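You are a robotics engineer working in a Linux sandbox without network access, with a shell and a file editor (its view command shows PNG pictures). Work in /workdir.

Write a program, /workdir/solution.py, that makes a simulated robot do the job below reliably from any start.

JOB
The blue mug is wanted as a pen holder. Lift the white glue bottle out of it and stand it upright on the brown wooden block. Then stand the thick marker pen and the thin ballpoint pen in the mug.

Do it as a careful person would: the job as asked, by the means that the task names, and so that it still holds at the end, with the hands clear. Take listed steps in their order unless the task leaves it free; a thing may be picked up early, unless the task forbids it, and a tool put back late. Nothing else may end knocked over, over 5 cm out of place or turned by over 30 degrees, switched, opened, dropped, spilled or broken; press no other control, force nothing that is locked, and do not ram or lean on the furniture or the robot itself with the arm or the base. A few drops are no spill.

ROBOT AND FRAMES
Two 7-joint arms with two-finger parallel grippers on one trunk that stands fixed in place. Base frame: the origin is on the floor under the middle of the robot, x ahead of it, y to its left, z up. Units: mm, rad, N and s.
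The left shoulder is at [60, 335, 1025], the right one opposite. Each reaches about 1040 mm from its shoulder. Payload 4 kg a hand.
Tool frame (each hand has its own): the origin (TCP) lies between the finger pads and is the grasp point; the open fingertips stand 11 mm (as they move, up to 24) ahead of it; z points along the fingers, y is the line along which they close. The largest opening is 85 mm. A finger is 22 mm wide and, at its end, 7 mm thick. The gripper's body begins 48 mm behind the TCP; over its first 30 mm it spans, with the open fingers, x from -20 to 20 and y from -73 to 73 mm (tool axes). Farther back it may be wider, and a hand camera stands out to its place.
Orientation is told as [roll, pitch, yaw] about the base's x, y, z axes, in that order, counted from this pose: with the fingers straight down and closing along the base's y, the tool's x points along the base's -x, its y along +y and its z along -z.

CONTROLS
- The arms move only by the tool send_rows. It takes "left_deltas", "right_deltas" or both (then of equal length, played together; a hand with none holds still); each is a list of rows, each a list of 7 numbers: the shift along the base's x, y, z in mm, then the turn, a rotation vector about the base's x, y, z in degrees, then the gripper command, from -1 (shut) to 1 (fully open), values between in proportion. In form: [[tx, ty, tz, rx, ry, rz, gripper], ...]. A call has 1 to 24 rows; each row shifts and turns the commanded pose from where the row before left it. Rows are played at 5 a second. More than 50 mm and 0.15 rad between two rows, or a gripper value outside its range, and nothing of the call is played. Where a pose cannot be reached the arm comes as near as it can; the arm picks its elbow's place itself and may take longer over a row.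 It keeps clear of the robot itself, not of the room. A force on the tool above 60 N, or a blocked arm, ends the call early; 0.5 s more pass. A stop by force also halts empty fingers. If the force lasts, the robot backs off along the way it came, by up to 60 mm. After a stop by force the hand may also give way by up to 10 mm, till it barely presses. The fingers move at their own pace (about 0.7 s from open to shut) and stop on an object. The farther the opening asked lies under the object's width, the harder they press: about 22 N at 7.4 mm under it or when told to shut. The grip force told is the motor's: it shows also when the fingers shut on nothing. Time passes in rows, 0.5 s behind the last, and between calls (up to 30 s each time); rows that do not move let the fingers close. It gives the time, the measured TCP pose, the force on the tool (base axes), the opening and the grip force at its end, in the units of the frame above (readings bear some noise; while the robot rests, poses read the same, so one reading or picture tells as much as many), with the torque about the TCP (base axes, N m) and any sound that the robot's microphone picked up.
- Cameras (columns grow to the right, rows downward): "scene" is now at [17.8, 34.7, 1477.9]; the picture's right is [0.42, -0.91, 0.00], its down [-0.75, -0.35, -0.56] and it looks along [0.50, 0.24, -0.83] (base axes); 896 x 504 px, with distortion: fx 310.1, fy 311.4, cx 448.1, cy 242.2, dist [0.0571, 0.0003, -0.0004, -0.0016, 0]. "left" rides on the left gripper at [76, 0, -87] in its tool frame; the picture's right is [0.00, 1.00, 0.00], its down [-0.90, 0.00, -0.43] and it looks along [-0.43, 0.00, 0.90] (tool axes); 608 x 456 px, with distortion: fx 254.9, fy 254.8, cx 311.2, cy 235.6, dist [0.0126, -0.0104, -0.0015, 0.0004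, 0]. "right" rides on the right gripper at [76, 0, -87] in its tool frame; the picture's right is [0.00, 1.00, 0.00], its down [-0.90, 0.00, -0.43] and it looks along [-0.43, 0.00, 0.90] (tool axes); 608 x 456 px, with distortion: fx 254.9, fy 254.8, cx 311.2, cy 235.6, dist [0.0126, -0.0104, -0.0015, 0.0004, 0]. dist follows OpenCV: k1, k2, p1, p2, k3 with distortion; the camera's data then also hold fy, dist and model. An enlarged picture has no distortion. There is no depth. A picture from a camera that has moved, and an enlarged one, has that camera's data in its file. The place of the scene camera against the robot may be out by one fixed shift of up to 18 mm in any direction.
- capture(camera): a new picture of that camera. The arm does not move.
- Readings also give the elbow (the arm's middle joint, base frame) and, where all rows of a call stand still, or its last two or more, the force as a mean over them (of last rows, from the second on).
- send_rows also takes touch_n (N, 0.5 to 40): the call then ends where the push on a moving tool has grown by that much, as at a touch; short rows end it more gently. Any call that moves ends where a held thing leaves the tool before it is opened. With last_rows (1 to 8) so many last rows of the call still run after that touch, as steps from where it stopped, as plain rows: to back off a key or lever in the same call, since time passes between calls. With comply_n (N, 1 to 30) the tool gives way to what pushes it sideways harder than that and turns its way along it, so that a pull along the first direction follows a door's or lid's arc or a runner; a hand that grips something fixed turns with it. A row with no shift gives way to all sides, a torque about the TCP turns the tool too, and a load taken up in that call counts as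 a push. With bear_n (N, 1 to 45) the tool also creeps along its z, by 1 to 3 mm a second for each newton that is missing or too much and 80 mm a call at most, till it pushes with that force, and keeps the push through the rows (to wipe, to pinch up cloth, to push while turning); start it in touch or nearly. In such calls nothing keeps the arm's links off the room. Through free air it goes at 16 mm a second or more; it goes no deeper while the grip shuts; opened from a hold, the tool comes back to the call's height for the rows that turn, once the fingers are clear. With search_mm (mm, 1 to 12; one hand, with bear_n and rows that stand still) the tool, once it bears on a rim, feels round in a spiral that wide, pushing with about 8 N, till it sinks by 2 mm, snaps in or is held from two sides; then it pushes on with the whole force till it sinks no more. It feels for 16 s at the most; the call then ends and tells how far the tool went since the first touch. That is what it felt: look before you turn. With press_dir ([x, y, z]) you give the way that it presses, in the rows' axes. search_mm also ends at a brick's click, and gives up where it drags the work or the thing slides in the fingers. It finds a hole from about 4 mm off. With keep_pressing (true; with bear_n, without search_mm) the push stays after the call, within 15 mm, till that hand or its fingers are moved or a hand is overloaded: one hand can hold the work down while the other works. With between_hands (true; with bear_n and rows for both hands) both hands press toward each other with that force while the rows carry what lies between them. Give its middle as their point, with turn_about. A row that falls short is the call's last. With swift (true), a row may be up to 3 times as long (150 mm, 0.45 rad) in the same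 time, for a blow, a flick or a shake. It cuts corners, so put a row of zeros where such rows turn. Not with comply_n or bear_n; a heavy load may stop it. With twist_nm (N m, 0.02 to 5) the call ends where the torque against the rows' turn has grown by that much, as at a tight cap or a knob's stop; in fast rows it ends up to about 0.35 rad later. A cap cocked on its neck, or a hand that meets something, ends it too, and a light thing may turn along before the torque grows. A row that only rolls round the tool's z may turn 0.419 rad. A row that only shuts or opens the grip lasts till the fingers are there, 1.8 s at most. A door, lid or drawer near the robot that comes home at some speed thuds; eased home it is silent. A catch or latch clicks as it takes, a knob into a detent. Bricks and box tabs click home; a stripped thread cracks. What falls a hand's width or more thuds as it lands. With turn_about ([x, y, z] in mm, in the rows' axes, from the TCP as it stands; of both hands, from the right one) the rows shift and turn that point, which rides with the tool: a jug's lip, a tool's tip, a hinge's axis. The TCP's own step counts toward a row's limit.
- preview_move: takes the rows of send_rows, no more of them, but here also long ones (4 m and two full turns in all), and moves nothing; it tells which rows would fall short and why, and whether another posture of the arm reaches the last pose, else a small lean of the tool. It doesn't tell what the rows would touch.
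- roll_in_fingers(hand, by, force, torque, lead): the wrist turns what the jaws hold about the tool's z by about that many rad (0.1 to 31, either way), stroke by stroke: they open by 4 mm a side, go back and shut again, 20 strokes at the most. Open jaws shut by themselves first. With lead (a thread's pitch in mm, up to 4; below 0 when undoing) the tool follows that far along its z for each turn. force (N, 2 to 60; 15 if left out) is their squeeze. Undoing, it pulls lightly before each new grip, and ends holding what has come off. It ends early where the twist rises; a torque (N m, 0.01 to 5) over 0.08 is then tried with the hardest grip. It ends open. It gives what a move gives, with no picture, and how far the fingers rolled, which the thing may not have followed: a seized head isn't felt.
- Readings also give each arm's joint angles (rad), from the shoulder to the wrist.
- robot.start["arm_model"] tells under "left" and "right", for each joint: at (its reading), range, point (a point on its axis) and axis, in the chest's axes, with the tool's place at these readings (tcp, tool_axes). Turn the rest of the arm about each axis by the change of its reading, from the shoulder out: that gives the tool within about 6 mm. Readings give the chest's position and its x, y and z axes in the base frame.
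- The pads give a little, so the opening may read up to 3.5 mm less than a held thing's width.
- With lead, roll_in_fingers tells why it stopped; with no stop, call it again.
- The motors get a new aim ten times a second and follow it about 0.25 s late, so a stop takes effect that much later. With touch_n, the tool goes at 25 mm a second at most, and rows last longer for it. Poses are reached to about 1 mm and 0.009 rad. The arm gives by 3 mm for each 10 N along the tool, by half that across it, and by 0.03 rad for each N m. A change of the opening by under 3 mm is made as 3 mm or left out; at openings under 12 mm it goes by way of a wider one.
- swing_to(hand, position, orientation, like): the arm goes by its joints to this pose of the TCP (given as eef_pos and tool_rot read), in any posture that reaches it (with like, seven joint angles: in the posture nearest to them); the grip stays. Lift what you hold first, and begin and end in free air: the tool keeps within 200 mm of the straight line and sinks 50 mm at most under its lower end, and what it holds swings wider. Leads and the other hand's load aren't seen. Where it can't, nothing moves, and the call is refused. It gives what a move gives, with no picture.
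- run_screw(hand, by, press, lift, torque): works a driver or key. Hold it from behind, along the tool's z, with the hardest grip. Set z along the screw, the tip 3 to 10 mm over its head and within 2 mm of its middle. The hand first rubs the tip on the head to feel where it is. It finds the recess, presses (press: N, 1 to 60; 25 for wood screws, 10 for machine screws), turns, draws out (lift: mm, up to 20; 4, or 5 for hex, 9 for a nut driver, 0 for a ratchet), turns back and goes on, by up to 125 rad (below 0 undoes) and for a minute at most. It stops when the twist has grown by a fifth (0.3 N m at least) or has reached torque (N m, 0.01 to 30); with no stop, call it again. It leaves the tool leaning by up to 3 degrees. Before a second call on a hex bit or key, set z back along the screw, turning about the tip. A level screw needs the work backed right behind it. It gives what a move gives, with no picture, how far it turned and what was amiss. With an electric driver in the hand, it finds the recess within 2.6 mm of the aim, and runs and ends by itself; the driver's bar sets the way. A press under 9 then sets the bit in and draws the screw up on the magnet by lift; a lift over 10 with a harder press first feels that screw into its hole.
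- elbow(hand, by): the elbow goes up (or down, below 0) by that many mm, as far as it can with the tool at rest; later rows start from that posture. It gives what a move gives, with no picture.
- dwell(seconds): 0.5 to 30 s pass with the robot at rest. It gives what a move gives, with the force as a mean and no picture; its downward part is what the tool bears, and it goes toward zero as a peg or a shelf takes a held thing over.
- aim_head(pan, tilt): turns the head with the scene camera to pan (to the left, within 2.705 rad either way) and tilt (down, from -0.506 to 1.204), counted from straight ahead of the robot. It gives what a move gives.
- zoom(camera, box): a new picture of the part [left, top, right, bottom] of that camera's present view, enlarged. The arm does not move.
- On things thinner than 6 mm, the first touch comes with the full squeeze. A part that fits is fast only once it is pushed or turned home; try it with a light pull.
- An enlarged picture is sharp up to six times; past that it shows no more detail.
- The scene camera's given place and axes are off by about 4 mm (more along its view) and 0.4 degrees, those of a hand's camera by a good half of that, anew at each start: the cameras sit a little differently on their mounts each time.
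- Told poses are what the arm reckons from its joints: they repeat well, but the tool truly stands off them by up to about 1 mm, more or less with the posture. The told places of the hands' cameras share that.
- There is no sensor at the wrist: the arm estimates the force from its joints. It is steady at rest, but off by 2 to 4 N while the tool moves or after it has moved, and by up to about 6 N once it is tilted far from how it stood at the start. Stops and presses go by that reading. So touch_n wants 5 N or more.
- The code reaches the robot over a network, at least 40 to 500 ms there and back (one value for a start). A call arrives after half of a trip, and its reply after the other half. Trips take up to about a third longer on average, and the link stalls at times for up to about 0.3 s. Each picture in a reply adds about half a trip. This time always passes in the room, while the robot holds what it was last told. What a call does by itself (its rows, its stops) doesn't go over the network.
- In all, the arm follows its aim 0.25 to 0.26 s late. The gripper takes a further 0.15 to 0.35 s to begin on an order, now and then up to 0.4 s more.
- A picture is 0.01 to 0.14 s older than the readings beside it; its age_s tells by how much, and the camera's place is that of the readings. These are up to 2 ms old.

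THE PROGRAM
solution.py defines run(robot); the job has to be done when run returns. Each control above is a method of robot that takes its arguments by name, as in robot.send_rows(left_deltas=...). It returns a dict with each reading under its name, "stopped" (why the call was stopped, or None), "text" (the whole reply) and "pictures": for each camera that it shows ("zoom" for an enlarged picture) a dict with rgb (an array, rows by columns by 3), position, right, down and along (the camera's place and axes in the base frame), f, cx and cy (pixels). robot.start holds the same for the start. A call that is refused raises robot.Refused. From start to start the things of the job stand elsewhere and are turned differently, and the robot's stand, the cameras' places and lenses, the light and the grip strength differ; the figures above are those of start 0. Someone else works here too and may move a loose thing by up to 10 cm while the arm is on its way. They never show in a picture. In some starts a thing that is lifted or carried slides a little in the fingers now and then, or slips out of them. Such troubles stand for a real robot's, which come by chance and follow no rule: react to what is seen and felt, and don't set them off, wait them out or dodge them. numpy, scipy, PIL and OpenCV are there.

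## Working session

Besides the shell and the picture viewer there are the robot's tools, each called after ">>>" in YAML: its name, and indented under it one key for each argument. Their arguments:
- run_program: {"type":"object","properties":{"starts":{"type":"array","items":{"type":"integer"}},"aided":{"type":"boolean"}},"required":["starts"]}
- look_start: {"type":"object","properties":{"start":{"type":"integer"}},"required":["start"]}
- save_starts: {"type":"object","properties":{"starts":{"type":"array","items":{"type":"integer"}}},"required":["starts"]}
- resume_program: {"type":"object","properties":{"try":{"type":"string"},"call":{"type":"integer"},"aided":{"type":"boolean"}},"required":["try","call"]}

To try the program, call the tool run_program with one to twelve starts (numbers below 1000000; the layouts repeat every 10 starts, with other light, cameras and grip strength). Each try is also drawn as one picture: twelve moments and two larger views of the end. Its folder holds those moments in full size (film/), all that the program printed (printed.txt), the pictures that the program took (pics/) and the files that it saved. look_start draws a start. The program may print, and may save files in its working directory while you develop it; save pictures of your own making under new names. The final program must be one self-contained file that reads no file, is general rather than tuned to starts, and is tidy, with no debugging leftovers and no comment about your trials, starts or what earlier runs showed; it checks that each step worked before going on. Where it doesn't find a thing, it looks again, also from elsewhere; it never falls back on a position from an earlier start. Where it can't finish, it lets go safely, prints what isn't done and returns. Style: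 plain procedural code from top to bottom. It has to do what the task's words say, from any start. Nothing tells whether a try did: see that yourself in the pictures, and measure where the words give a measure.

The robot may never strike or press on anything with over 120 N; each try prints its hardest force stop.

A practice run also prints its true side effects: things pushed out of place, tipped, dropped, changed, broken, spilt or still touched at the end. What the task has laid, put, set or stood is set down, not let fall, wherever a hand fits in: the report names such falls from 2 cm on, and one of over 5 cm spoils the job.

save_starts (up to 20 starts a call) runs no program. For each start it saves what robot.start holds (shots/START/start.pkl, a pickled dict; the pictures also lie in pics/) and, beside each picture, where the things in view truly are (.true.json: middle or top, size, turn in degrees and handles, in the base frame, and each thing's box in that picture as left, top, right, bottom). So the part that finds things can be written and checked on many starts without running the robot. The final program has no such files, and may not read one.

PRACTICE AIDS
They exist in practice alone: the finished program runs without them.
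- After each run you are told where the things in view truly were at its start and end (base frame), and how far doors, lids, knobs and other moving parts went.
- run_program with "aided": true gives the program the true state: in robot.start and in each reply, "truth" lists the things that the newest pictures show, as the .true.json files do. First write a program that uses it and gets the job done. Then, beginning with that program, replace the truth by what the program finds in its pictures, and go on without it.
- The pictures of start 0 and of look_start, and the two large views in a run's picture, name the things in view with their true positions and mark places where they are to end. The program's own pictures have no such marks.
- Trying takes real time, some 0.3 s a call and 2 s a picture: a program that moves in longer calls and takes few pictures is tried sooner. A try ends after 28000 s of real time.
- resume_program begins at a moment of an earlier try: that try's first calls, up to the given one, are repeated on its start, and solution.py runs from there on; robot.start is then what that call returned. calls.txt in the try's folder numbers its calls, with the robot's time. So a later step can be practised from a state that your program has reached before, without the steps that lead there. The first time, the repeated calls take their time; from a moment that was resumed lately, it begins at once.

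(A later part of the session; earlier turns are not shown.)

View /workdir/my/sc0.png

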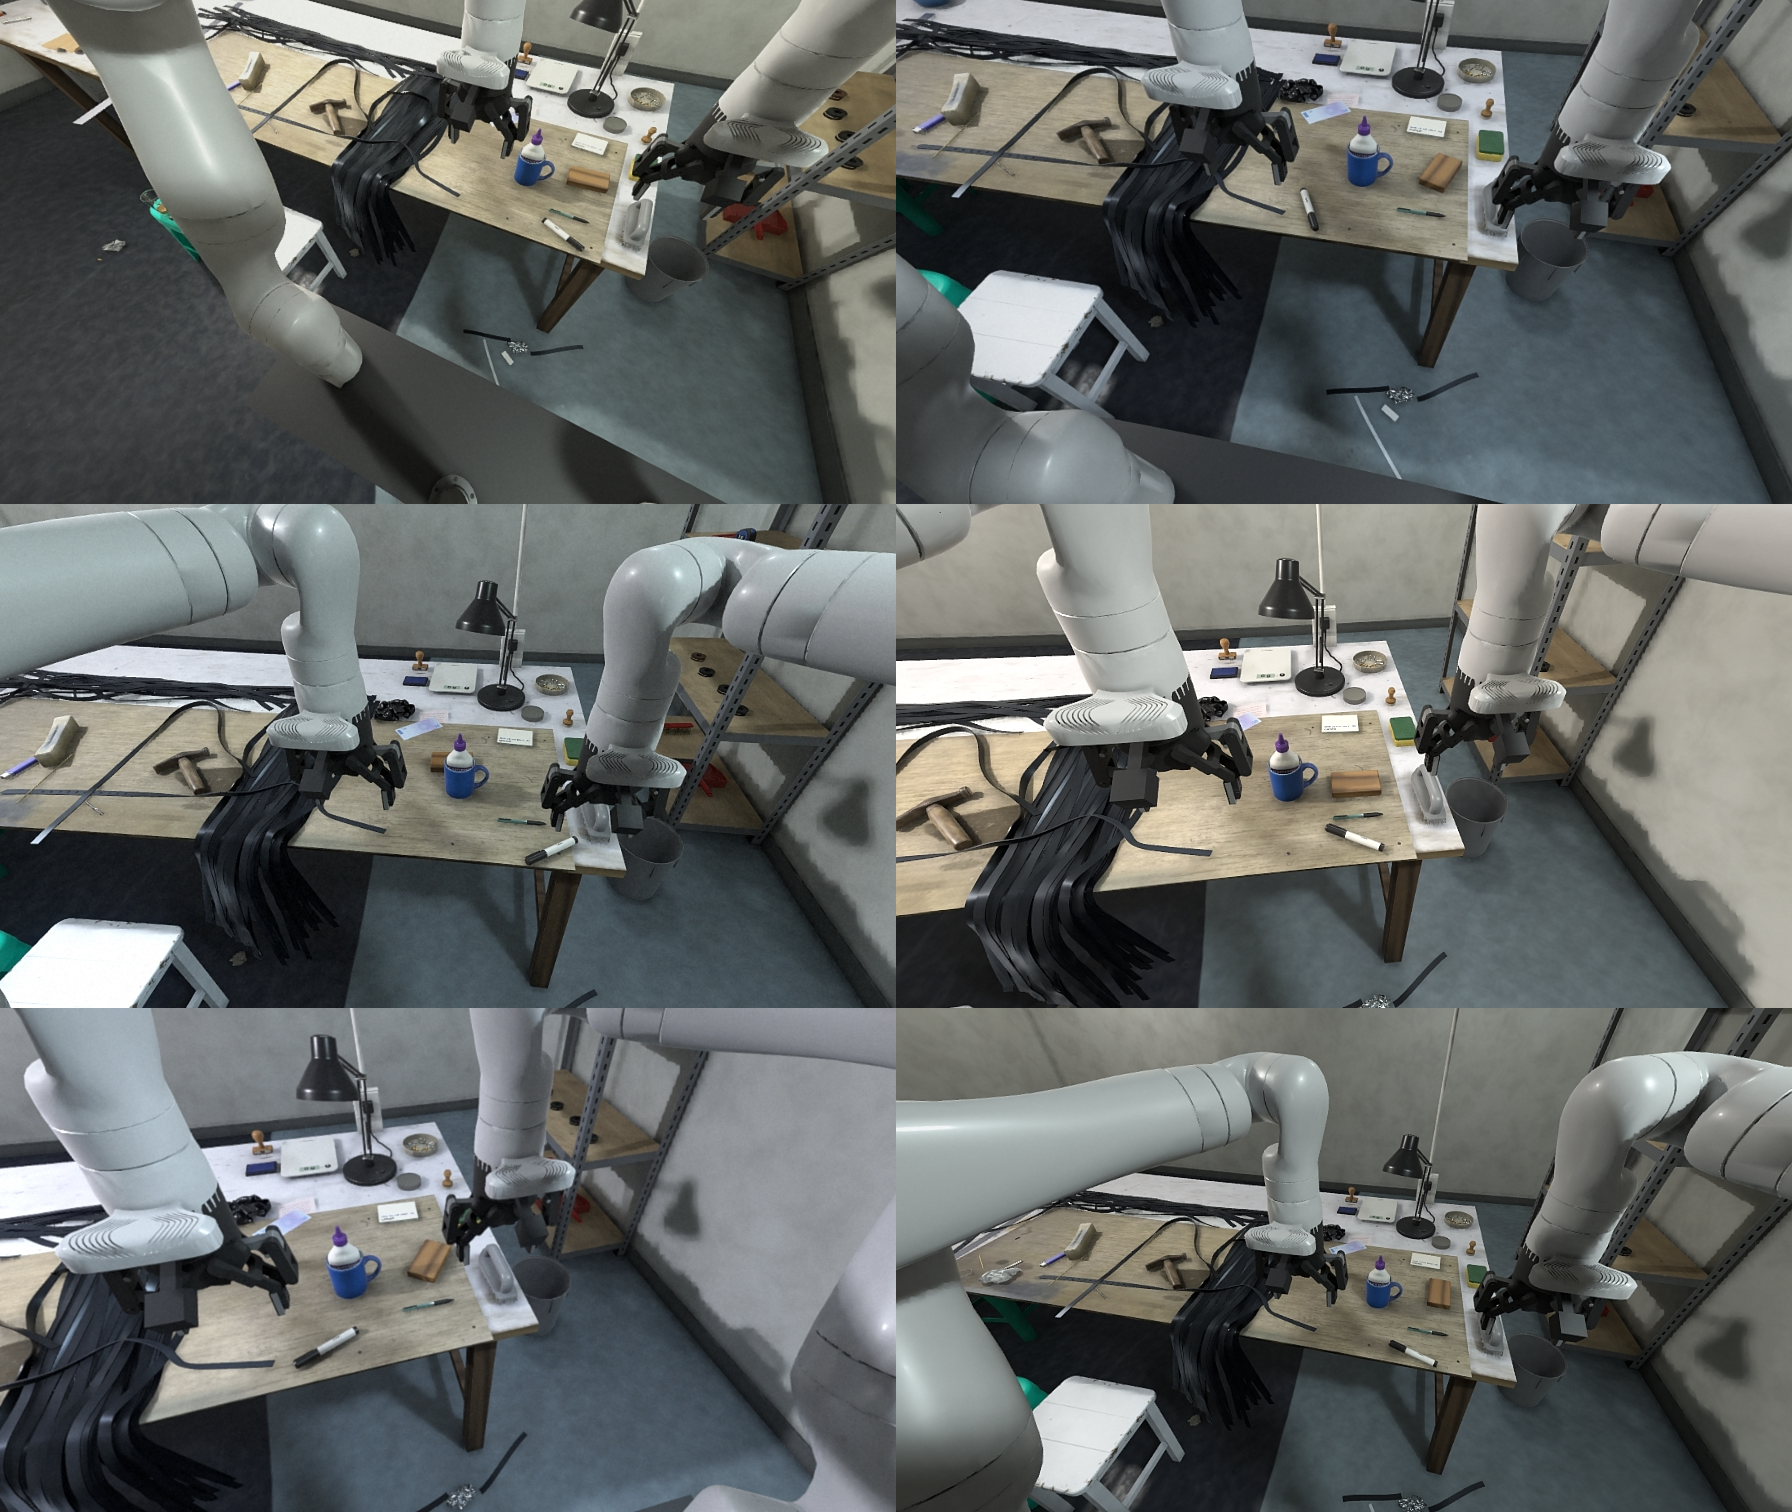

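View /workdir/my/sc1.png

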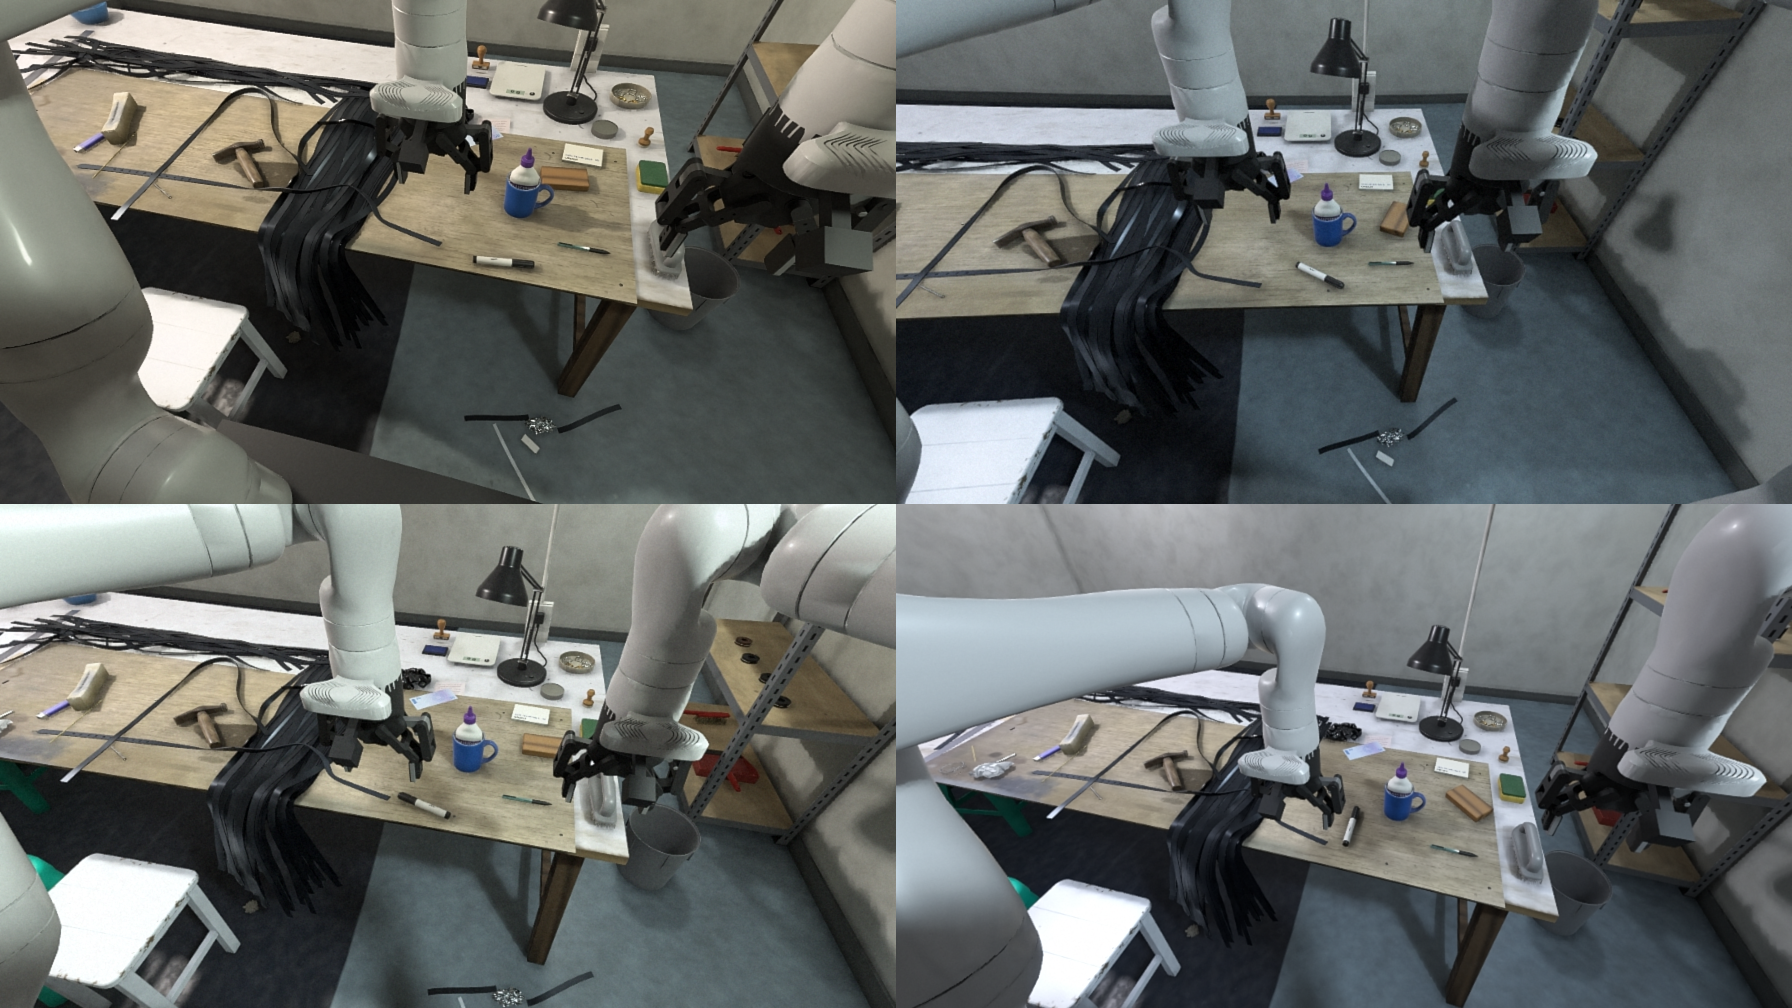

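```bash
cd /workdir; cat > solution.py <<'EOF'
import numpy as np, pickle, time
from scipy.spatial.transform import Rotation as Rot
R0=np.diag([-1.,1.,-1.])
def pose(r,h):
    return np.array(r[h+'_eef_pos']), Rot.from_euler('xyz',r[h+'_tool_rot']).as_matrix()@R0
def rows(p,R,p1,R1,g):
    rv=Rot.from_matrix(R1@R.T).as_rotvec()
    n=int(max(1,np.ceil(np.linalg.norm(p1-p)/40),np.ceil(np.linalg.norm(rv)/0.14)))
    return [list((p1-p)/n)+list(np.degrees(rv)/n)+[g]]*n
def move(robot,r,h,p1,R1,g):
    p,R=pose(r,h)
    rr=rows(p,R,np.array(p1,float),R1,g)
    for i in range(0,len(rr),24):
        r=robot.send_rows(**{h+'_deltas':rr[i:i+24]})
    print(r['text'], list(r['pictures']), list(r))
    return r
def proj(c,P):
    d=np.array(P)-c['position']; z=d@c['along']
    return c['cx']+c['f']*(d@c['right'])/z, c['cy']+c['f']*(d@c['down'])/z
def run(robot):
    r=robot.start
    T={t['name']:t for t in r['truth']}
    print(T)
    c=r['pictures']['scene']
    for n,w in (('glue bottle',45),('burnishing block',40),('marker pen',40),('ballpoint pen',40)):
        u,v=proj(c,T[n]['centre'])
        z=robot.zoom(camera='scene',box=[int(u-w),int(v-w),int(u+w),int(v+w)])
        print(z['text'],{k:(v if k!='rgb' else v.shape) for k,v in z['pictures']['zoom'].items()})
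    Y=lambda a:Rot.from_euler('z',a,degrees=True).as_matrix()
    P=lambda a:Rot.from_euler('y',a,degrees=True).as_matrix()
    r=move(robot,r,'left',[400,400,1130],R0,1)
    r=move(robot,r,'right',[700,0,1080],P(15)@R0,1)
    r=robot.capture(camera='right'); print(r['text'])
    z=robot.zoom(camera='right',box=[200,100,450,300])
    print(z['text'],{k:(v if k!='rgb' else v.shape) for k,v in z['pictures']['zoom'].items()})
    r=move(robot,r,'right',[650,-40,900],R0,1)
    r=robot.capture(camera='right')
    r=move(robot,r,'right',[650,-40,900],R0,-1)
    r=move(robot,r,'right',[650,-40,900],R0,-1)
    r=robot.capture(camera='right')
    r=robot.capture(camera='scene')
EOF
```

```text
(no output)
```

>>> run_program:
  starts: [0]
  aided: true

```text
start 0: the program crashed; ended at 6 s after 8 calls; force stops 0; side effects: none; picture: runs/002_start0/film.png
truly, at the start (base frame, mm): glue bottle middle [770.0, 120.0, 859.0], turned -90.0 degrees; burnishing block middle [834.0, -59.0, 776.0], turned -85.0 degrees; marker pen middle [594.0, -38.0, 774.0], turned -115.0 degrees; mug middle [770.0, 102.0, 812.0], turned -90.0 degrees; ballpoint pen middle [670.0, -40.0, 769.0], turned -90.0 degrees; scrubbing brush middle [707.0, -210.0, 802.0], turned 0.0 degrees
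truly, at the end (base frame, mm): glue bottle middle [770.0, 120.0, 859.0], turned -90.0 degrees; burnishing block middle [834.0, -59.0, 776.0], turned -85.0 degrees; marker pen middle [594.0, -38.0, 774.0], turned -115.0 degrees; mug middle [770.0, 102.0, 812.0], turned -90.0 degrees; ballpoint pen middle [670.0, -40.0, 769.0], turned -90.0 degrees; scrubbing brush middle [707.0, -210.0, 802.0], turned 0.0 degrees
ight_joint angles', 'right_elbow', "left joints allow a turn about the tool's z of", 'chest position', 'chest axes', 'head pan, tilt', 'truth', 'pictures']
t: 5.3
left_eef_pos: [400.2, 400.5, 1129.6]
left_tool_rot: [0.0, 0.002, 0.002]
left_ft_force: [-0.4, 0.1, -2.5]
left_torque: [0.05, -0.2, 0.39]
left_grip_width: 85.2
left_gripper_force: 0.1
left_joint angles: [-1.211, 0.269, -1.306, 1.48, 0.258, 1.59, 3.058]
left_elbow: [87.9, 432.0, 1431.9]
right_eef_pos: [575.3, -63.6, 1097.3]
right_tool_rot: [-0.001, 0.136, 0.0]
right_ft_force: [-1.1, 1.5, -0.2]
right_torque: [-0.09, -0.26, 0.15]
right_grip_width: 85.2
right_gripper_force: 0.0
right_joint angles: [0.393, 0.89, -0.326, 0.332, 0.197, 2.053, 2.608]
right_elbow: [362.9, -211.1, 1290.9]
right hand out of reach, approached as far as the arm can: row 5 (row 5: joint 6 at its end (1 is at the shoulder); short by 31.0 mm and 0.035 rad)
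right joints allow a turn about the tool's z of: [5.76, -0.524]
chest position: [-0.0, -0.0, 1024.8]
chest axes: [[1.0, 0.0, 0.0], [0.0, 1.0, 0.0], [0.0, 0.0, 1.0]]
head pan, tilt: [0.44, 0.981] [] ['stopped', 'text', 't', 'left_eef_pos', 'left_tool_rot', 'left_ft_force', 'left_torque', 'left_grip_width', 'left_gripper_force', 'left_joint angles', 'left_elbow', 'right_eef_pos', 'right_tool_rot', 'right_ft_force', 'right_torque', 'right_grip_width', 'right_gripper_force', 'right_joint angles', 'right_elbow', 'right hand out of reach, approached as far as the arm can', "right joints allow a turn about the tool's z of", 'chest position', 'chest axes', 'head pan, tilt', 'truth', 'pictures']
taken
2.28 times; it has an f, cx and cy of its own {'position': array([ 511.3,  -63.8, 1194.6]), 'right': array([-0.0013,  1.    , -0.0016]), 'down': array([0.9524, 0.0017, 0.3048]), 'along': array([ 0.3048, -0.0011, -0.9524]), 'f': 581.0, 'cx': 272.8, 'cy': 307.5, 'age_s': 0.03, 'rgb': (454, 608, 3)}
Traceback (most recent call last):
  File "solution.py", line 36, in run
    r=move(robot,r,'right',[650,-40,900],R0,1)
  File "solution.py", line 11, in move
    p,R=pose(r,h)
        ~~~~^^^^^
  File "solution.py", line 5, in pose
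    return np.array(r[h+'_eef_pos']), Rot.from_euler('xyz',r[h+'_tool_rot']).as_matrix()@R0
                    ~^^^^^^^^^^^^^^
KeyError: 'right_eef_pos'
```

```bash
cd /workdir; ls -R runs/002_start0; cat runs/002_start0/printed.txt | head -60; cat runs/002_start0/calls.txt
```

```text
runs/002_start0:
calls.txt
film
film.png
pics
printed.txt
solution.py

runs/002_start0/film:
00_0s.png
01_0s.png
02_0s.png
03_5s.png
04_5s.png
05_5s.png
06_5s.png
07_5s.png
08_5s.png
09_6s.png
10_6s.png
11_6s.png

runs/002_start0/pics:
000_left.json
000_left.png
000_right.json
000_right.png
000_scene.json
000_scene.png
001_zoom.json
001_zoom.png
002_zoom.json
002_zoom.png
003_zoom.json
003_zoom.png
004_zoom.json
004_zoom.png
008_right.json
008_right.png
009_zoom.json
009_zoom.png
{'glue bottle': {'name': 'glue bottle', 'centre': [770.0, 120.0, 859.0], 'size': [66.0, 42.0, 175.0], 'yaw': -90.0, 'tilt': 0, 'foot_top_z': [772.0, 947.0]}, 'burnishing block': {'name': 'burnishing block', 'centre': [834.0, -59.0, 776.0], 'size': [120.0, 70.0, 22.0], 'yaw': -85.0, 'tilt': 0, 'foot_top_z': [765.0, 787.0]}, 'marker pen': {'name': 'marker pen', 'centre': [594.0, -38.0, 774.0], 'size': [135.0, 20.0, 18.0], 'yaw': -115.0, 'tilt': 0, 'foot_top_z': [765.0, 783.0]}, 'mug': {'name': 'mug', 'centre': [770.0, 102.0, 812.0], 'size': [116.0, 78.0, 95.0], 'yaw': -90.0, 'tilt': 0, 'foot_top_z': [765.0, 860.0], 'handles': [[770.0, 48.0, 820.0]]}, 'ballpoint pen': {'name': 'ballpoint pen', 'centre': [670.0, -40.0, 769.0], 'size': [118.0, 9.0, 9.0], 'yaw': -90.0, 'tilt': 0, 'foot_top_z': [765.0, 774.0]}, 'scrubbing brush': {'name': 'scrubbing brush', 'centre': [707.0, -210.0, 802.0], 'size': [163.0, 63.0, 84.0], 'yaw': 0.0, 'tilt': 0, 'foot_top_z': [760.0, 844.0], 'handles': [[697.0, -210.0, 835.0]]}}
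5.70 times; it has an f, cx and cy of its own {'position': array([  17.8,   34.7, 1477.9]), 'right': array([ 0.4252, -0.9051,  0.    ]), 'down': array([-0.7524, -0.3534, -0.5559]), 'along': array([ 0.5032,  0.2364, -0.8312]), 'f': 1769.0, 'cx': -15.4, 'cy': 737.3, 'age_s': 0.018, 'rgb': (506, 896, 3)}
6.41 times; it has an f, cx and cy of its own {'position': array([  17.8,   34.7, 1477.9]), 'right': array([ 0.4252, -0.9051,  0.    ]), 'down': array([-0.7523, -0.3534, -0.5559]), 'along': array([ 0.5032,  0.2364, -0.8312]), 'f': 1986.2, 'cx': -417.5, 'cy': 638.5, 'age_s': 0.048, 'rgb': (506, 896, 3)}
6.37 times; it has an f, cx and cy of its own {'position': array([  17.8,   34.7, 1477.9]), 'right': array([ 0.4252, -0.9051,  0.    ]), 'down': array([-0.7523, -0.3534, -0.5559]), 'along': array([ 0.5032,  0.2364, -0.8312]), 'f': 1974.2, 'cx': -258.5, 'cy': 291.7, 'age_s': 0.022, 'rgb': (506, 896, 3)}
6.37 times; it has an f, cx and cy of its own {'position': array([  17.8,   34.7, 1477.9]), 'right': array([ 0.4252, -0.9051,  0.    ]), 'down': array([-0.7523, -0.3534, -0.5559]), 'along': array([ 0.5032,  0.2364, -0.8312]), 'f': 1976.2, 'cx': -296.4, 'cy': 411.5, 'age_s': 0.019, 'rgb': (506, 896, 3)}
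t: 3.3
left_eef_pos: [400.0, 400.9, 1129.9]
left_tool_rot: [-0.004, -0.002, 0.002]
left_ft_force: [-0.3, -0.4, -1.8]
left_torque: [0.11, -0.25, 0.24]
left_grip_width: 85.2
left_gripper_force: 0.1
left_joint angles: [-1.222, 0.269, -1.312, 1.482, 0.257, 1.587, 3.063]
left_elbow: [87.0, 432.9, 1431.9]
right_eef_pos: [440.2, -133.4, 1118.1]
right_tool_rot: [0.002, -0.002, 0.0]
right_ft_force: [0.0, 0.3, 0.1]
right_torque: [0.03, 0.18, -0.01]
right_grip_width: 85.2
right_gripper_force: 0.1
right_joint angles: [0.082, 0.325, -0.579, 1.292, 0.175, 1.574, 2.505]
right_elbow: [191.0, -326.0, 1425.3]
left joints allow a turn about the tool's z of: [0.698, -6.283]
chest position: [-0.0, -0.0, 1024.8]
chest axes: [[1.0, 0.0, 0.0], [0.0, 1.0, 0.0], [0.0, 0.0, 1.0]]
head pan, tilt: [0.44, 0.981] [] ['stopped', 'text', 't', 'left_eef_pos', 'left_tool_rot', 'left_ft_force', 'left_torque', 'left_grip_width', 'left_gripper_force', 'left_joint angles', 'left_elbow', 'right_eef_pos', 'right_tool_rot', 'right_ft_force', 'right_torque', 'right_grip_width', 'right_gripper_force', 'right_joint angles', 'right_elbow', "left joints allow a turn about the tool's z of", 'chest position', 'chest axes', 'head pan, tilt', 'truth', 'pictures']
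t: 5.3
left_eef_pos: [400.2, 400.5, 1129.6]
left_tool_rot: [0.0, 0.002, 0.002]
left_ft_force: [-0.4, 0.1, -2.5]
left_torque: [0.05, -0.2, 0.39]
left_grip_width: 85.2
left_gripper_force: 0.1
left_joint angles: [-1.211, 0.269, -1.306, 1.48, 0.258, 1.59, 3.058]
left_elbow: [87.9, 432.0, 1431.9]
right_eef_pos: [575.3, -63.6, 1097.3]
right_tool_rot: [-0.001, 0.136, 0.0]
right_ft_force: [-1.1, 1.5, -0.2]
right_torque: [-0.09, -0.26, 0.15]
right_grip_width: 85.2
right_gripper_force: 0.0
right_joint angles: [0.393, 0.89, -0.326, 0.332, 0.197, 2.053, 2.608]
right_elbow: [362.9, -211.1, 1290.9]
right hand out of reach, approached as far as the arm can: row 5 (row 5: joint 6 at its end (1 is at the shoulder); short by 31.0 mm and 0.035 rad)
right joints allow a turn about the tool's z of: [5.76, -0.524]
chest position: [-0.0, -0.0, 1024.8]
chest axes: [[1.0, 0.0, 0.0], [0.0, 1.0, 0.0], [0.0, 0.0, 1.0]]
head pan, tilt: [0.44, 0.981] [] ['stopped', 'text', 't', 'left_eef_pos', 'left_tool_rot', 'left_ft_force', 'left_torque', 'left_grip_width', 'left_gripper_force', 'left_joint angles', 'left_elbow', 'right_eef_pos', 'right_tool_rot', 'right_ft_force', 'right_torque', 'right_grip_width', 'right_gripper_force', 'right_joint angles', 'right_elbow', 'right hand out of reach, approached as far as the arm can', "right joints allow a turn about the tool's z of", 'chest position', 'chest axes', 'head pan, tilt', 'truth', 'pictures']
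taken
2.28 times; it has an f, cx and cy of its own {'position': array([ 511.3,  -63.8, 1194.6]), 'right': array([-0.0013,  1.    , -0.0016]), 'down': array([0.9524, 0.0017, 0.3048]), 'along': array([ 0.3048, -0.0011, -0.9524]), 'f': 581.0, 'cx': 272.8, 'cy': 307.5, 'age_s': 0.03, 'rgb': (454, 608, 3)}
Traceback (most recent call last):
  File "solution.py", line 36, in run
    r=move(robot,r,'right',[650,-40,900],R0,1)
  File "solution.py", line 11, in move
    p,R=pose(r,h)
        ~~~~^^^^^
1 0.1 s zoom
2 0.2 s zoom
3 0.3 s zoom
4 0.5 s zoom
5 3.3 s send_rows
6 5.3 s send_rows
7 5.4 s capture
8 5.5 s zoom
```

View /workdir/runs/002_start0/film.png

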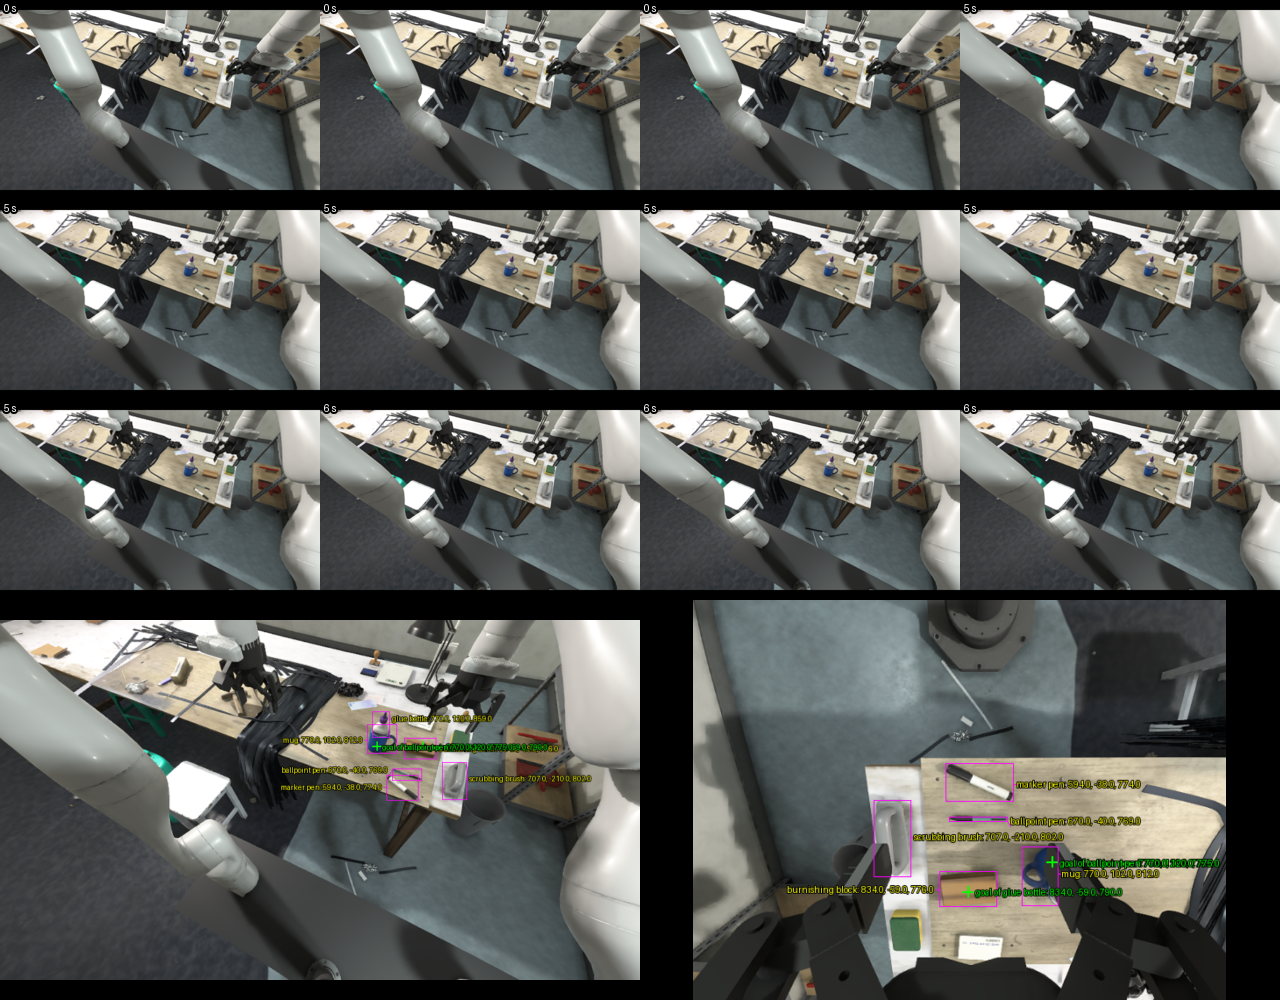

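```bash
cd /workdir; python3 -c "
import cv2,numpy as np
ims=[cv2.imread(f'runs/002_start0/pics/00{i}_zoom.png') for i in (1,2,3,4)]
cv2.imwrite('my/z.png',np.vstack([np.hstack(ims[:2]),np.hstack(ims[2:])]))
"
```

```text
(no output)
```

View /workdir/my/z.png

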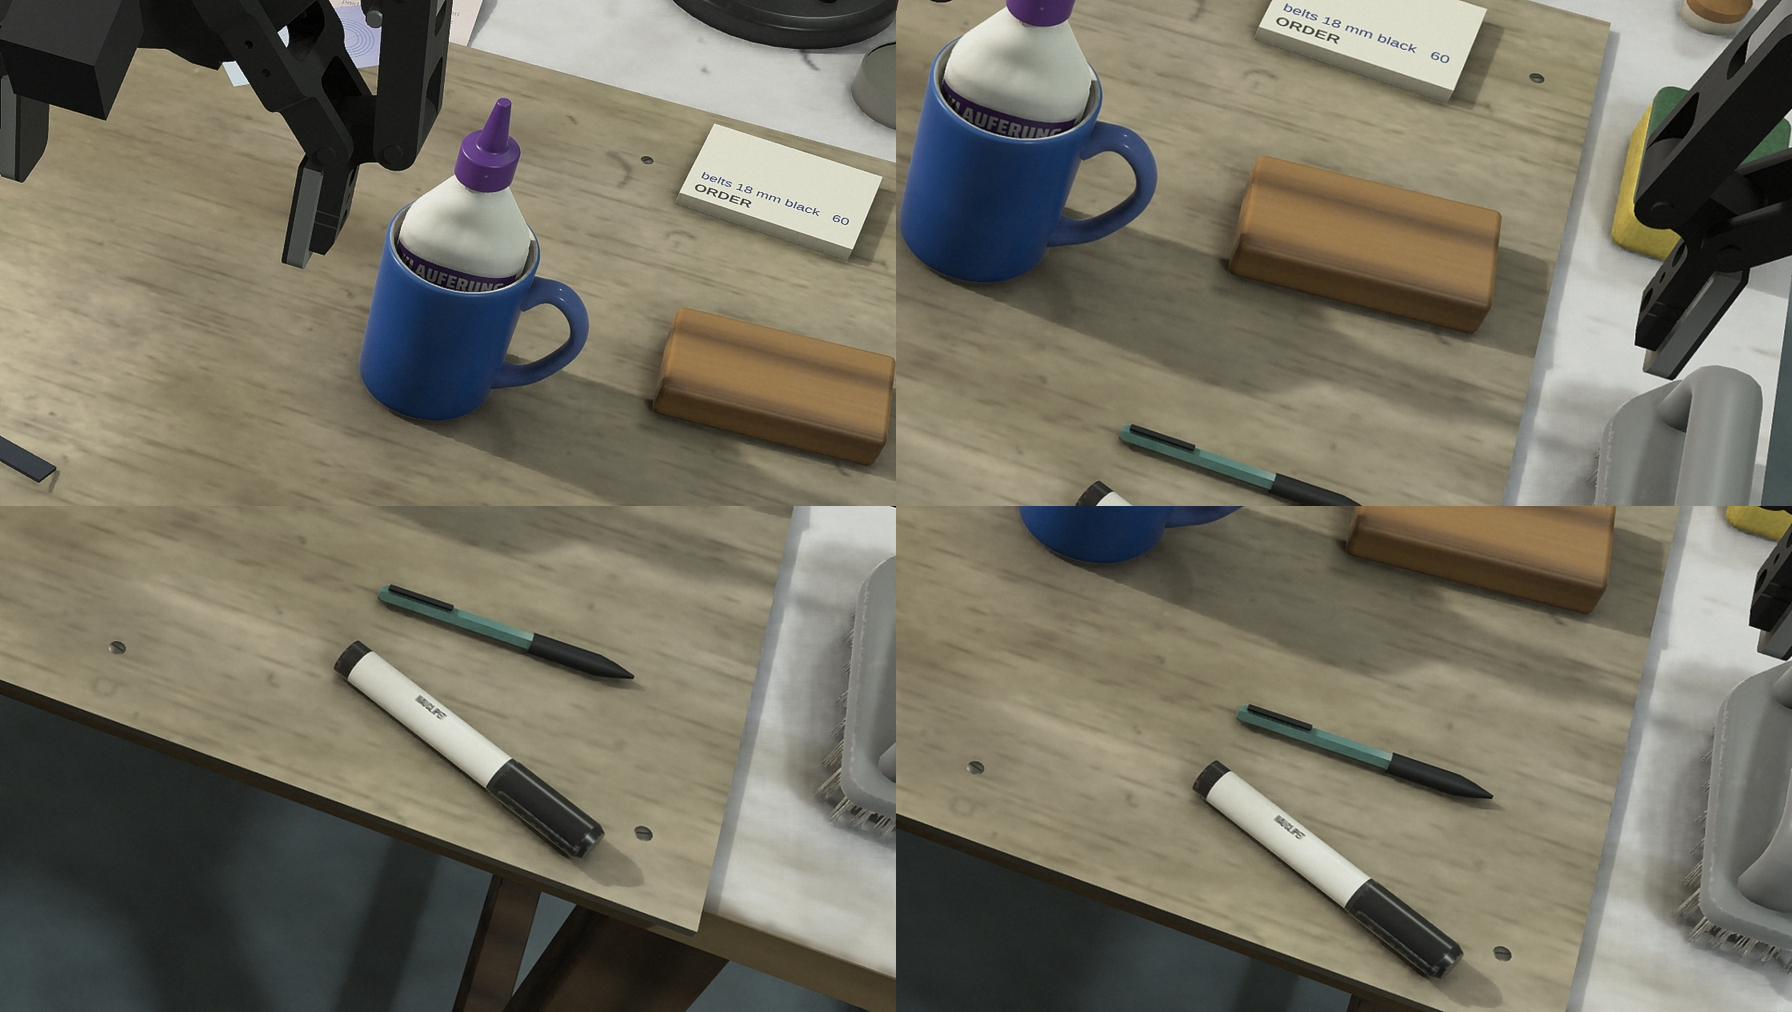

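View /workdir/runs/002_start0/pics/009_zoom.png

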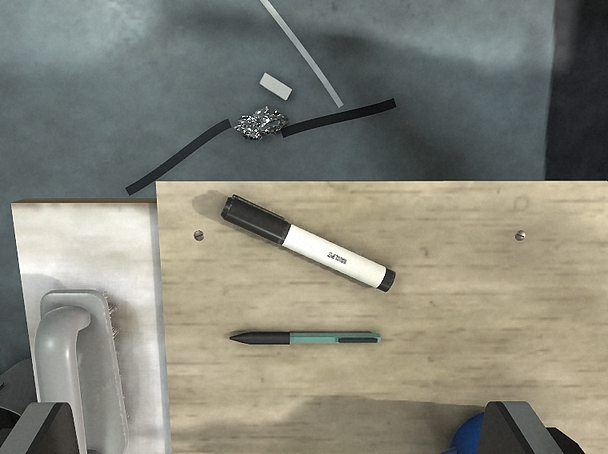

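```bash
cd /workdir; mkdir -p dev; cat > dev/kin.py <<'EOF'
import numpy as np
from scipy.spatial.transform import Rotation as Rot
UP=np.array([0.,0.,1.])
DOWN_POSE=np.diag([-1.,1.,-1.])
def tool_pose(r,h):
    return np.array(r[h+'_eef_pos'],float), Rot.from_euler('xyz',r[h+'_tool_rot']).as_matrix()@DOWN_POSE
def pointing(az,tilt):
    a,t=np.radians(az),np.radians(tilt)
    z=np.array([np.sin(t)*np.cos(a),np.sin(t)*np.sin(a),-np.cos(t)])
    x=np.array([np.cos(t)*np.cos(a),np.cos(t)*np.sin(a),np.sin(t)])
    return np.column_stack([x,np.cross(z,x),z])
def arm_of(start,h):
    m=start['arm_model'][h]; C=np.array(start['chest axes']).T; o=np.array(start['chest position'])
    return dict(at=np.array(m['at']),range=np.array(m['range']),point=np.array(m['point'])@C.T+o,axis=np.array(m['axis'])@C.T,
                tcp=C@m['tcp']+o,R=C@np.array(m['tool_axes']).T)
def fk(arm,q):
    q=np.atleast_2d(q); n=len(q)
    R=np.tile(np.eye(3),(n,1,1)); t=np.zeros((n,3)); P=[];A=[]
    for i in range(7):
        p=R@arm['point'][i]+t; ax=arm['axis'][i]/np.linalg.norm(arm['axis'][i])
        P.append(p);A.append(R@ax)
        R=R@Rot.from_rotvec(np.outer(q[:,i]-arm['at'][i],ax)).as_matrix()
        t=p-R@arm['point'][i]
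    return R@arm['tcp']+t,R@arm['R'],np.stack(P,1),np.stack(A,1)
def ik(arm,p,R,q0,it=40,rest=None):
    p=np.atleast_2d(p); R=R.reshape(-1,3,3); q=np.array(np.broadcast_to(q0,(len(p),7)),float)
    for k in range(it):
        pp,RR,P,A=fk(arm,q)
        e=np.hstack([(p-pp)/300,Rot.from_matrix(R@RR.transpose(0,2,1)).as_rotvec()])
        J=np.concatenate([np.cross(A,pp[:,None]-P)/300,A],2).transpose(0,2,1)
        Ji=J.transpose(0,2,1)@np.linalg.inv(J@J.transpose(0,2,1)+1e-3*np.eye(6))
        dq=(Ji@e[...,None])[...,0]
        if rest is not None and k<it-8:
            z=-0.3*q*rest
            dq+=z-(Ji@(J@z[...,None]))[...,0]
        dq/=np.maximum(1,np.abs(dq).max(1)/0.4)[:,None]
        q=np.clip(q+dq,arm['range'][:,0]+.02,arm['range'][:,1]-.02)
    return q,np.linalg.norm(e,axis=1)*300
def rows_to(p,R,p1,R1,g,step=40,ang=0.14):
    rv=Rot.from_matrix(R1@R.T).as_rotvec()
    n=int(max(1,np.ceil(np.linalg.norm(p1-p)/step),np.ceil(np.linalg.norm(rv)/ang)))
    return [[float(v) for v in list((p1-p)/n)+list(np.degrees(rv)/n)+[g]]]*n
S={}
def note(r,h,tag=''):
    S['r']=r
    extra={k:v for k,v in r.items() if k not in('text','truth','pictures','t','chest position','chest axes','head pan, tilt','arm_model') and not k.startswith(('left_','right_','left joints','right joints')) and v is not None}
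    print(tag,'t',r['t'],h,r[h+'_eef_pos'],r[h+'_tool_rot'],'F',r[h+'_ft_force'],'w',r[h+'_grip_width'],r[h+'_gripper_force'],'q',r[h+'_joint angles'],extra)
    return r
def move(robot,h,p1,R1,g,step=40,tag='move',**kw):
    p,R=tool_pose(S['r'],h)
    rr=rows_to(p,R,np.array(p1,float),R1,g,step)
    for i in range(0,len(rr),24):
        r=robot.send_rows(**{h+'_deltas':rr[i:i+24]},**kw); S['r']=r
        if r['stopped']: break
    return note(r,h,tag)
def grip(robot,h,g):
    return note(robot.send_rows(**{h+'_deltas':[[0,0,0,0,0,0,g]]}),h,'grip')
def swing(robot,h,p,R,q=None):
    arm=arm_of(robot.start,h)
    if q is None:
        s=arm['point'][1]; w=np.array(p)-309*R[:,2]; az=np.arctan2(w[1]-s[1],w[0]-s[0])
        q0=np.array([az*arm['axis'][0][2],0.8,0,1.4,0,0.3,0])
        q,e=ik(arm,np.array(p,float),R,q0,60,np.array([0,0,1,0,.3,0,0])); q=q[0]; print('   ik',q.round(2),e.round(1))
    r=robot.swing_to(hand=h,position=[float(v) for v in p],orientation=[float(v) for v in Rot.from_matrix(R@DOWN_POSE.T).as_euler('xyz')],like=[float(v) for v in q])
    return note(r,h,'swing')
def proj(c,P):
    d=np.array(P)-c['position']; z=d@c['along']
    return c['cx']+c['f']*(d@c['right'])/z, c['cy']+c['f']*(d@c['down'])/z
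def zoom_at(robot,cam,P,size):
    c=robot.capture(camera=cam)['pictures'][cam]
    u,v=proj(c,P); w=size*c['f']/np.linalg.norm(np.array(P)-c['position'])
    H,W=c['rgb'].shape[:2]
    return robot.zoom(camera=cam,box=[int(max(0,u-w)),int(max(0,v-w)),int(min(W,u+w)),int(min(H,v+w))])
EOF
cat > dev/e1.py <<'EOF'
def run(robot):
    r=S['r']=robot.start
    T={t['name']:t for t in r['truth']}
    b=np.array(T['glue bottle']['centre']); k=np.array(T['burnishing block']['centre'])
    note(robot.aim_head(pan=0.0,tilt=0.75),'left')
    swing(robot,'right',[400,-330,1080],pointing(0,20))
    swing(robot,'left',[500,200,1080],pointing(-20,40))
    R=pointing(-18,70); cap=np.array([b[0],b[1],912.])
    swing(robot,'left',cap-120*R[:,2]+[0,0,20],R)
    robot.capture(camera='left')
    robot.capture(camera='scene')
    move(robot,'left',cap-60*R[:,2],R,1)
    robot.capture(camera='left')
    move(robot,'left',cap-6*R[:,2],R,0.3,step=15)
    robot.capture(camera='left')
    R2=pointing(60,100)
    swing(robot,'right',[640,-250,1000],pointing(60,90))
    move(robot,'right',[690,-130,900],pointing(65,95),1)
    zoom_at(robot,'right',cap-[0,0,40],130)
    grip(robot,'left',-1)
    zoom_at(robot,'right',cap-[0,0,0],60)
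    move(robot,'left',cap-6*R[:,2]+[0,0,110],R,-1,step=12)
    note(robot.dwell(seconds=1),'left')
    zoom_at(robot,'right',cap+[0,0,50],130)
    zoom_at(robot,'scene',cap+[0,0,0],160)
    robot.capture(camera='left')
    move(robot,'right',[600,-300,1000],pointing(60,90),1)
    R3=pointing(-25,70)
    move(robot,'left',np.array([k[0],k[1],1022])-6*R3[:,2],R3,-1,step=20)
    move(robot,'left',np.array([k[0],k[1],945])-6*R3[:,2],R3,-1,step=20)
    robot.capture(camera='left')
    zoom_at(robot,'scene',k+[0,0,80],160)
    move(robot,'left',np.array([k[0],k[1],915])-6*R3[:,2],R3,-1,step=1.5,touch_n=5)
    note(robot.dwell(seconds=1),'left')
    grip(robot,'left',0.3)
    p,_=tool_pose(S['r'],'left')
    move(robot,'left',p-80*R3[:,2],R3,0.3,step=15)
    r=robot.capture(camera='left'); print(r['truth'])
    zoom_at(robot,'scene',k+[0,0,80],160)
EOF
cat dev/kin.py dev/e1.py > solution.py
```

```text
(no output)
```

>>> run_program:
  starts: [0]
  aided: true

```text
start 0: the program ran to its end; ended at 56 s after 37 calls; force stops 0; side effects: none; picture: runs/003_start0/film.png
truly, at the start (base frame, mm): glue bottle middle [770.0, 120.0, 859.0], turned -90.0 degrees; burnishing block middle [834.0, -59.0, 776.0], turned -85.0 degrees; marker pen middle [594.0, -38.0, 774.0], turned -115.0 degrees; mug middle [770.0, 102.0, 812.0], turned -90.0 degrees; ballpoint pen middle [670.0, -40.0, 769.0], turned -90.0 degrees; scrubbing brush middle [707.0, -210.0, 802.0], turned 0.0 degrees
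truly, at the end (base frame, mm): glue bottle middle [836.0, -58.0, 874.0], turned -97.0 degrees; burnishing block middle [834.0, -59.0, 776.0], turned -85.0 degrees; marker pen middle [594.0, -38.0, 774.0], turned -115.0 degrees; mug middle [770.0, 102.0, 812.0], turned -90.0 degrees; ballpoint pen middle [670.0, -40.0, 769.0], turned -90.0 degrees; scrubbing brush middle [702.0, -215.0, 802.0], turned 1.0 degrees; order pad middle [1010.0, -30.0, 769.0], turned -94.0 degrees; sponge middle [950.0, -205.0, 776.0]; felt dauber middle [1110.0, -200.0, 787.0], turned -90.0 degrees; tin of wax middle [1150.0, -90.0, 769.0], turned -90.0 degrees
truly, parts that move: desk lamp switch slides from 0 (shut) to 2 (open) mm: -0 at the start, -0 to -0 on the way, -0 at the end
96, 0.949, 0.031, 1.386, -0.08, -0.417, 0.035] {}
move t 51.0 left [829.6, -56.3, 929.3] [0.004, 1.225, 2.71] F [3.9, 4.0, 1.1] w 29.1 22.1 q [0.494, 0.981, 0.028, 1.384, -0.079, -0.45, 0.033] {'stopped': "stopped in row 16 (left hand): the force on the tool changed by as much as was asked; the commanded pose now lies on the row's line, as far along as the tool got", 'stopped in row 16 (left hand)': "the force on the tool changed by as much as was asked; the commanded pose now lies on the row's line, as far along as the tool got"}
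 t 52.6 left [829.6, -56.2, 929.3] [0.004, 1.225, 2.71] F [3.9, 4.0, 1.1] w 29.1 21.9 q [0.494, 0.981, 0.028, 1.384, -0.079, -0.449, 0.033] {}
grip t 54.0 left [829.6, -56.2, 929.3] [0.004, 1.225, 2.71] F [3.5, 4.0, 1.0] w 55.5 0.0 q [0.494, 0.981, 0.028, 1.384, -0.079, -0.449, 0.033] {}
move t 55.8 left [760.5, -24.8, 957.1] [0.004, 1.225, 2.71] F [3.5, 3.4, 1.4] w 55.5 0.0 q [0.497, 0.813, 0.017, 1.686, -0.077, -0.583, 0.033] {}
[{'name': 'glue bottle', 'centre': [836.0, -58.0, 874.0], 'size': [66.0, 42.0, 175.0], 'yaw': -97.0, 'tilt': 0, 'foot_top_z': [787.0, 962.0]}, {'name': 'burnishing block', 'centre': [834.0, -59.0, 776.0], 'size': [120.0, 70.0, 22.0], 'yaw': -85.0, 'tilt': 0, 'foot_top_z': [765.0, 787.0]}, {'name': 'marker pen', 'centre': [594.0, -38.0, 774.0], 'size': [135.0, 20.0, 18.0], 'yaw': -115.0, 'tilt': 0, 'foot_top_z': [765.0, 783.0]}, {'name': 'mug', 'centre': [770.0, 102.0, 812.0], 'size': [116.0, 78.0, 95.0], 'yaw': -90.0, 'tilt': 0, 'foot_top_z': [765.0, 860.0], 'handles': [[770.0, 48.0, 820.0]]}, {'name': 'ballpoint pen', 'centre': [670.0, -40.0, 769.0], 'size': [118.0, 9.0, 9.0], 'yaw': -90.0, 'tilt': 0, 'foot_top_z': [765.0, 774.0]}, {'name': 'scrubbing brush', 'centre': [702.0, -215.0, 802.0], 'size': [163.0, 63.0, 84.0], 'yaw': 1.0, 'tilt': 0, 'foot_top_z': [760.0, 844.0], 'handles': [[693.0, -215.0, 835.0]]}, {'name': 'order pad', 'centre': [1010.0, -30.0, 769.0], 'size': [105.0, 75.0, 9.0], 'yaw': -94.0, 'tilt': 0, 'foot_top_z': [765.0, 774.0]}, {'name': 'sponge', 'centre': [950.0, -205.0, 776.0], 'corners': [[995.0, -235.0, 789.0], [995.0, -175.0, 763.0], [905.0, -175.0, 763.0], [905.0, -235.0, 763.0]], 'top_z': 792.0}, {'name': 'felt dauber', 'centre': [1110.0, -200.0, 787.0], 'size': [32.0, 32.0, 54.0], 'yaw': -90.0, 'tilt': 0, 'foot_top_z':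 [760.0, 814.0]}, {'name': 'tin of wax', 'centre': [1150.0, -90.0, 769.0], 'size': [74.0, 74.0, 18.0], 'yaw': -90.0, 'tilt': 0, 'foot_top_z': [760.0, 778.0]}]
```

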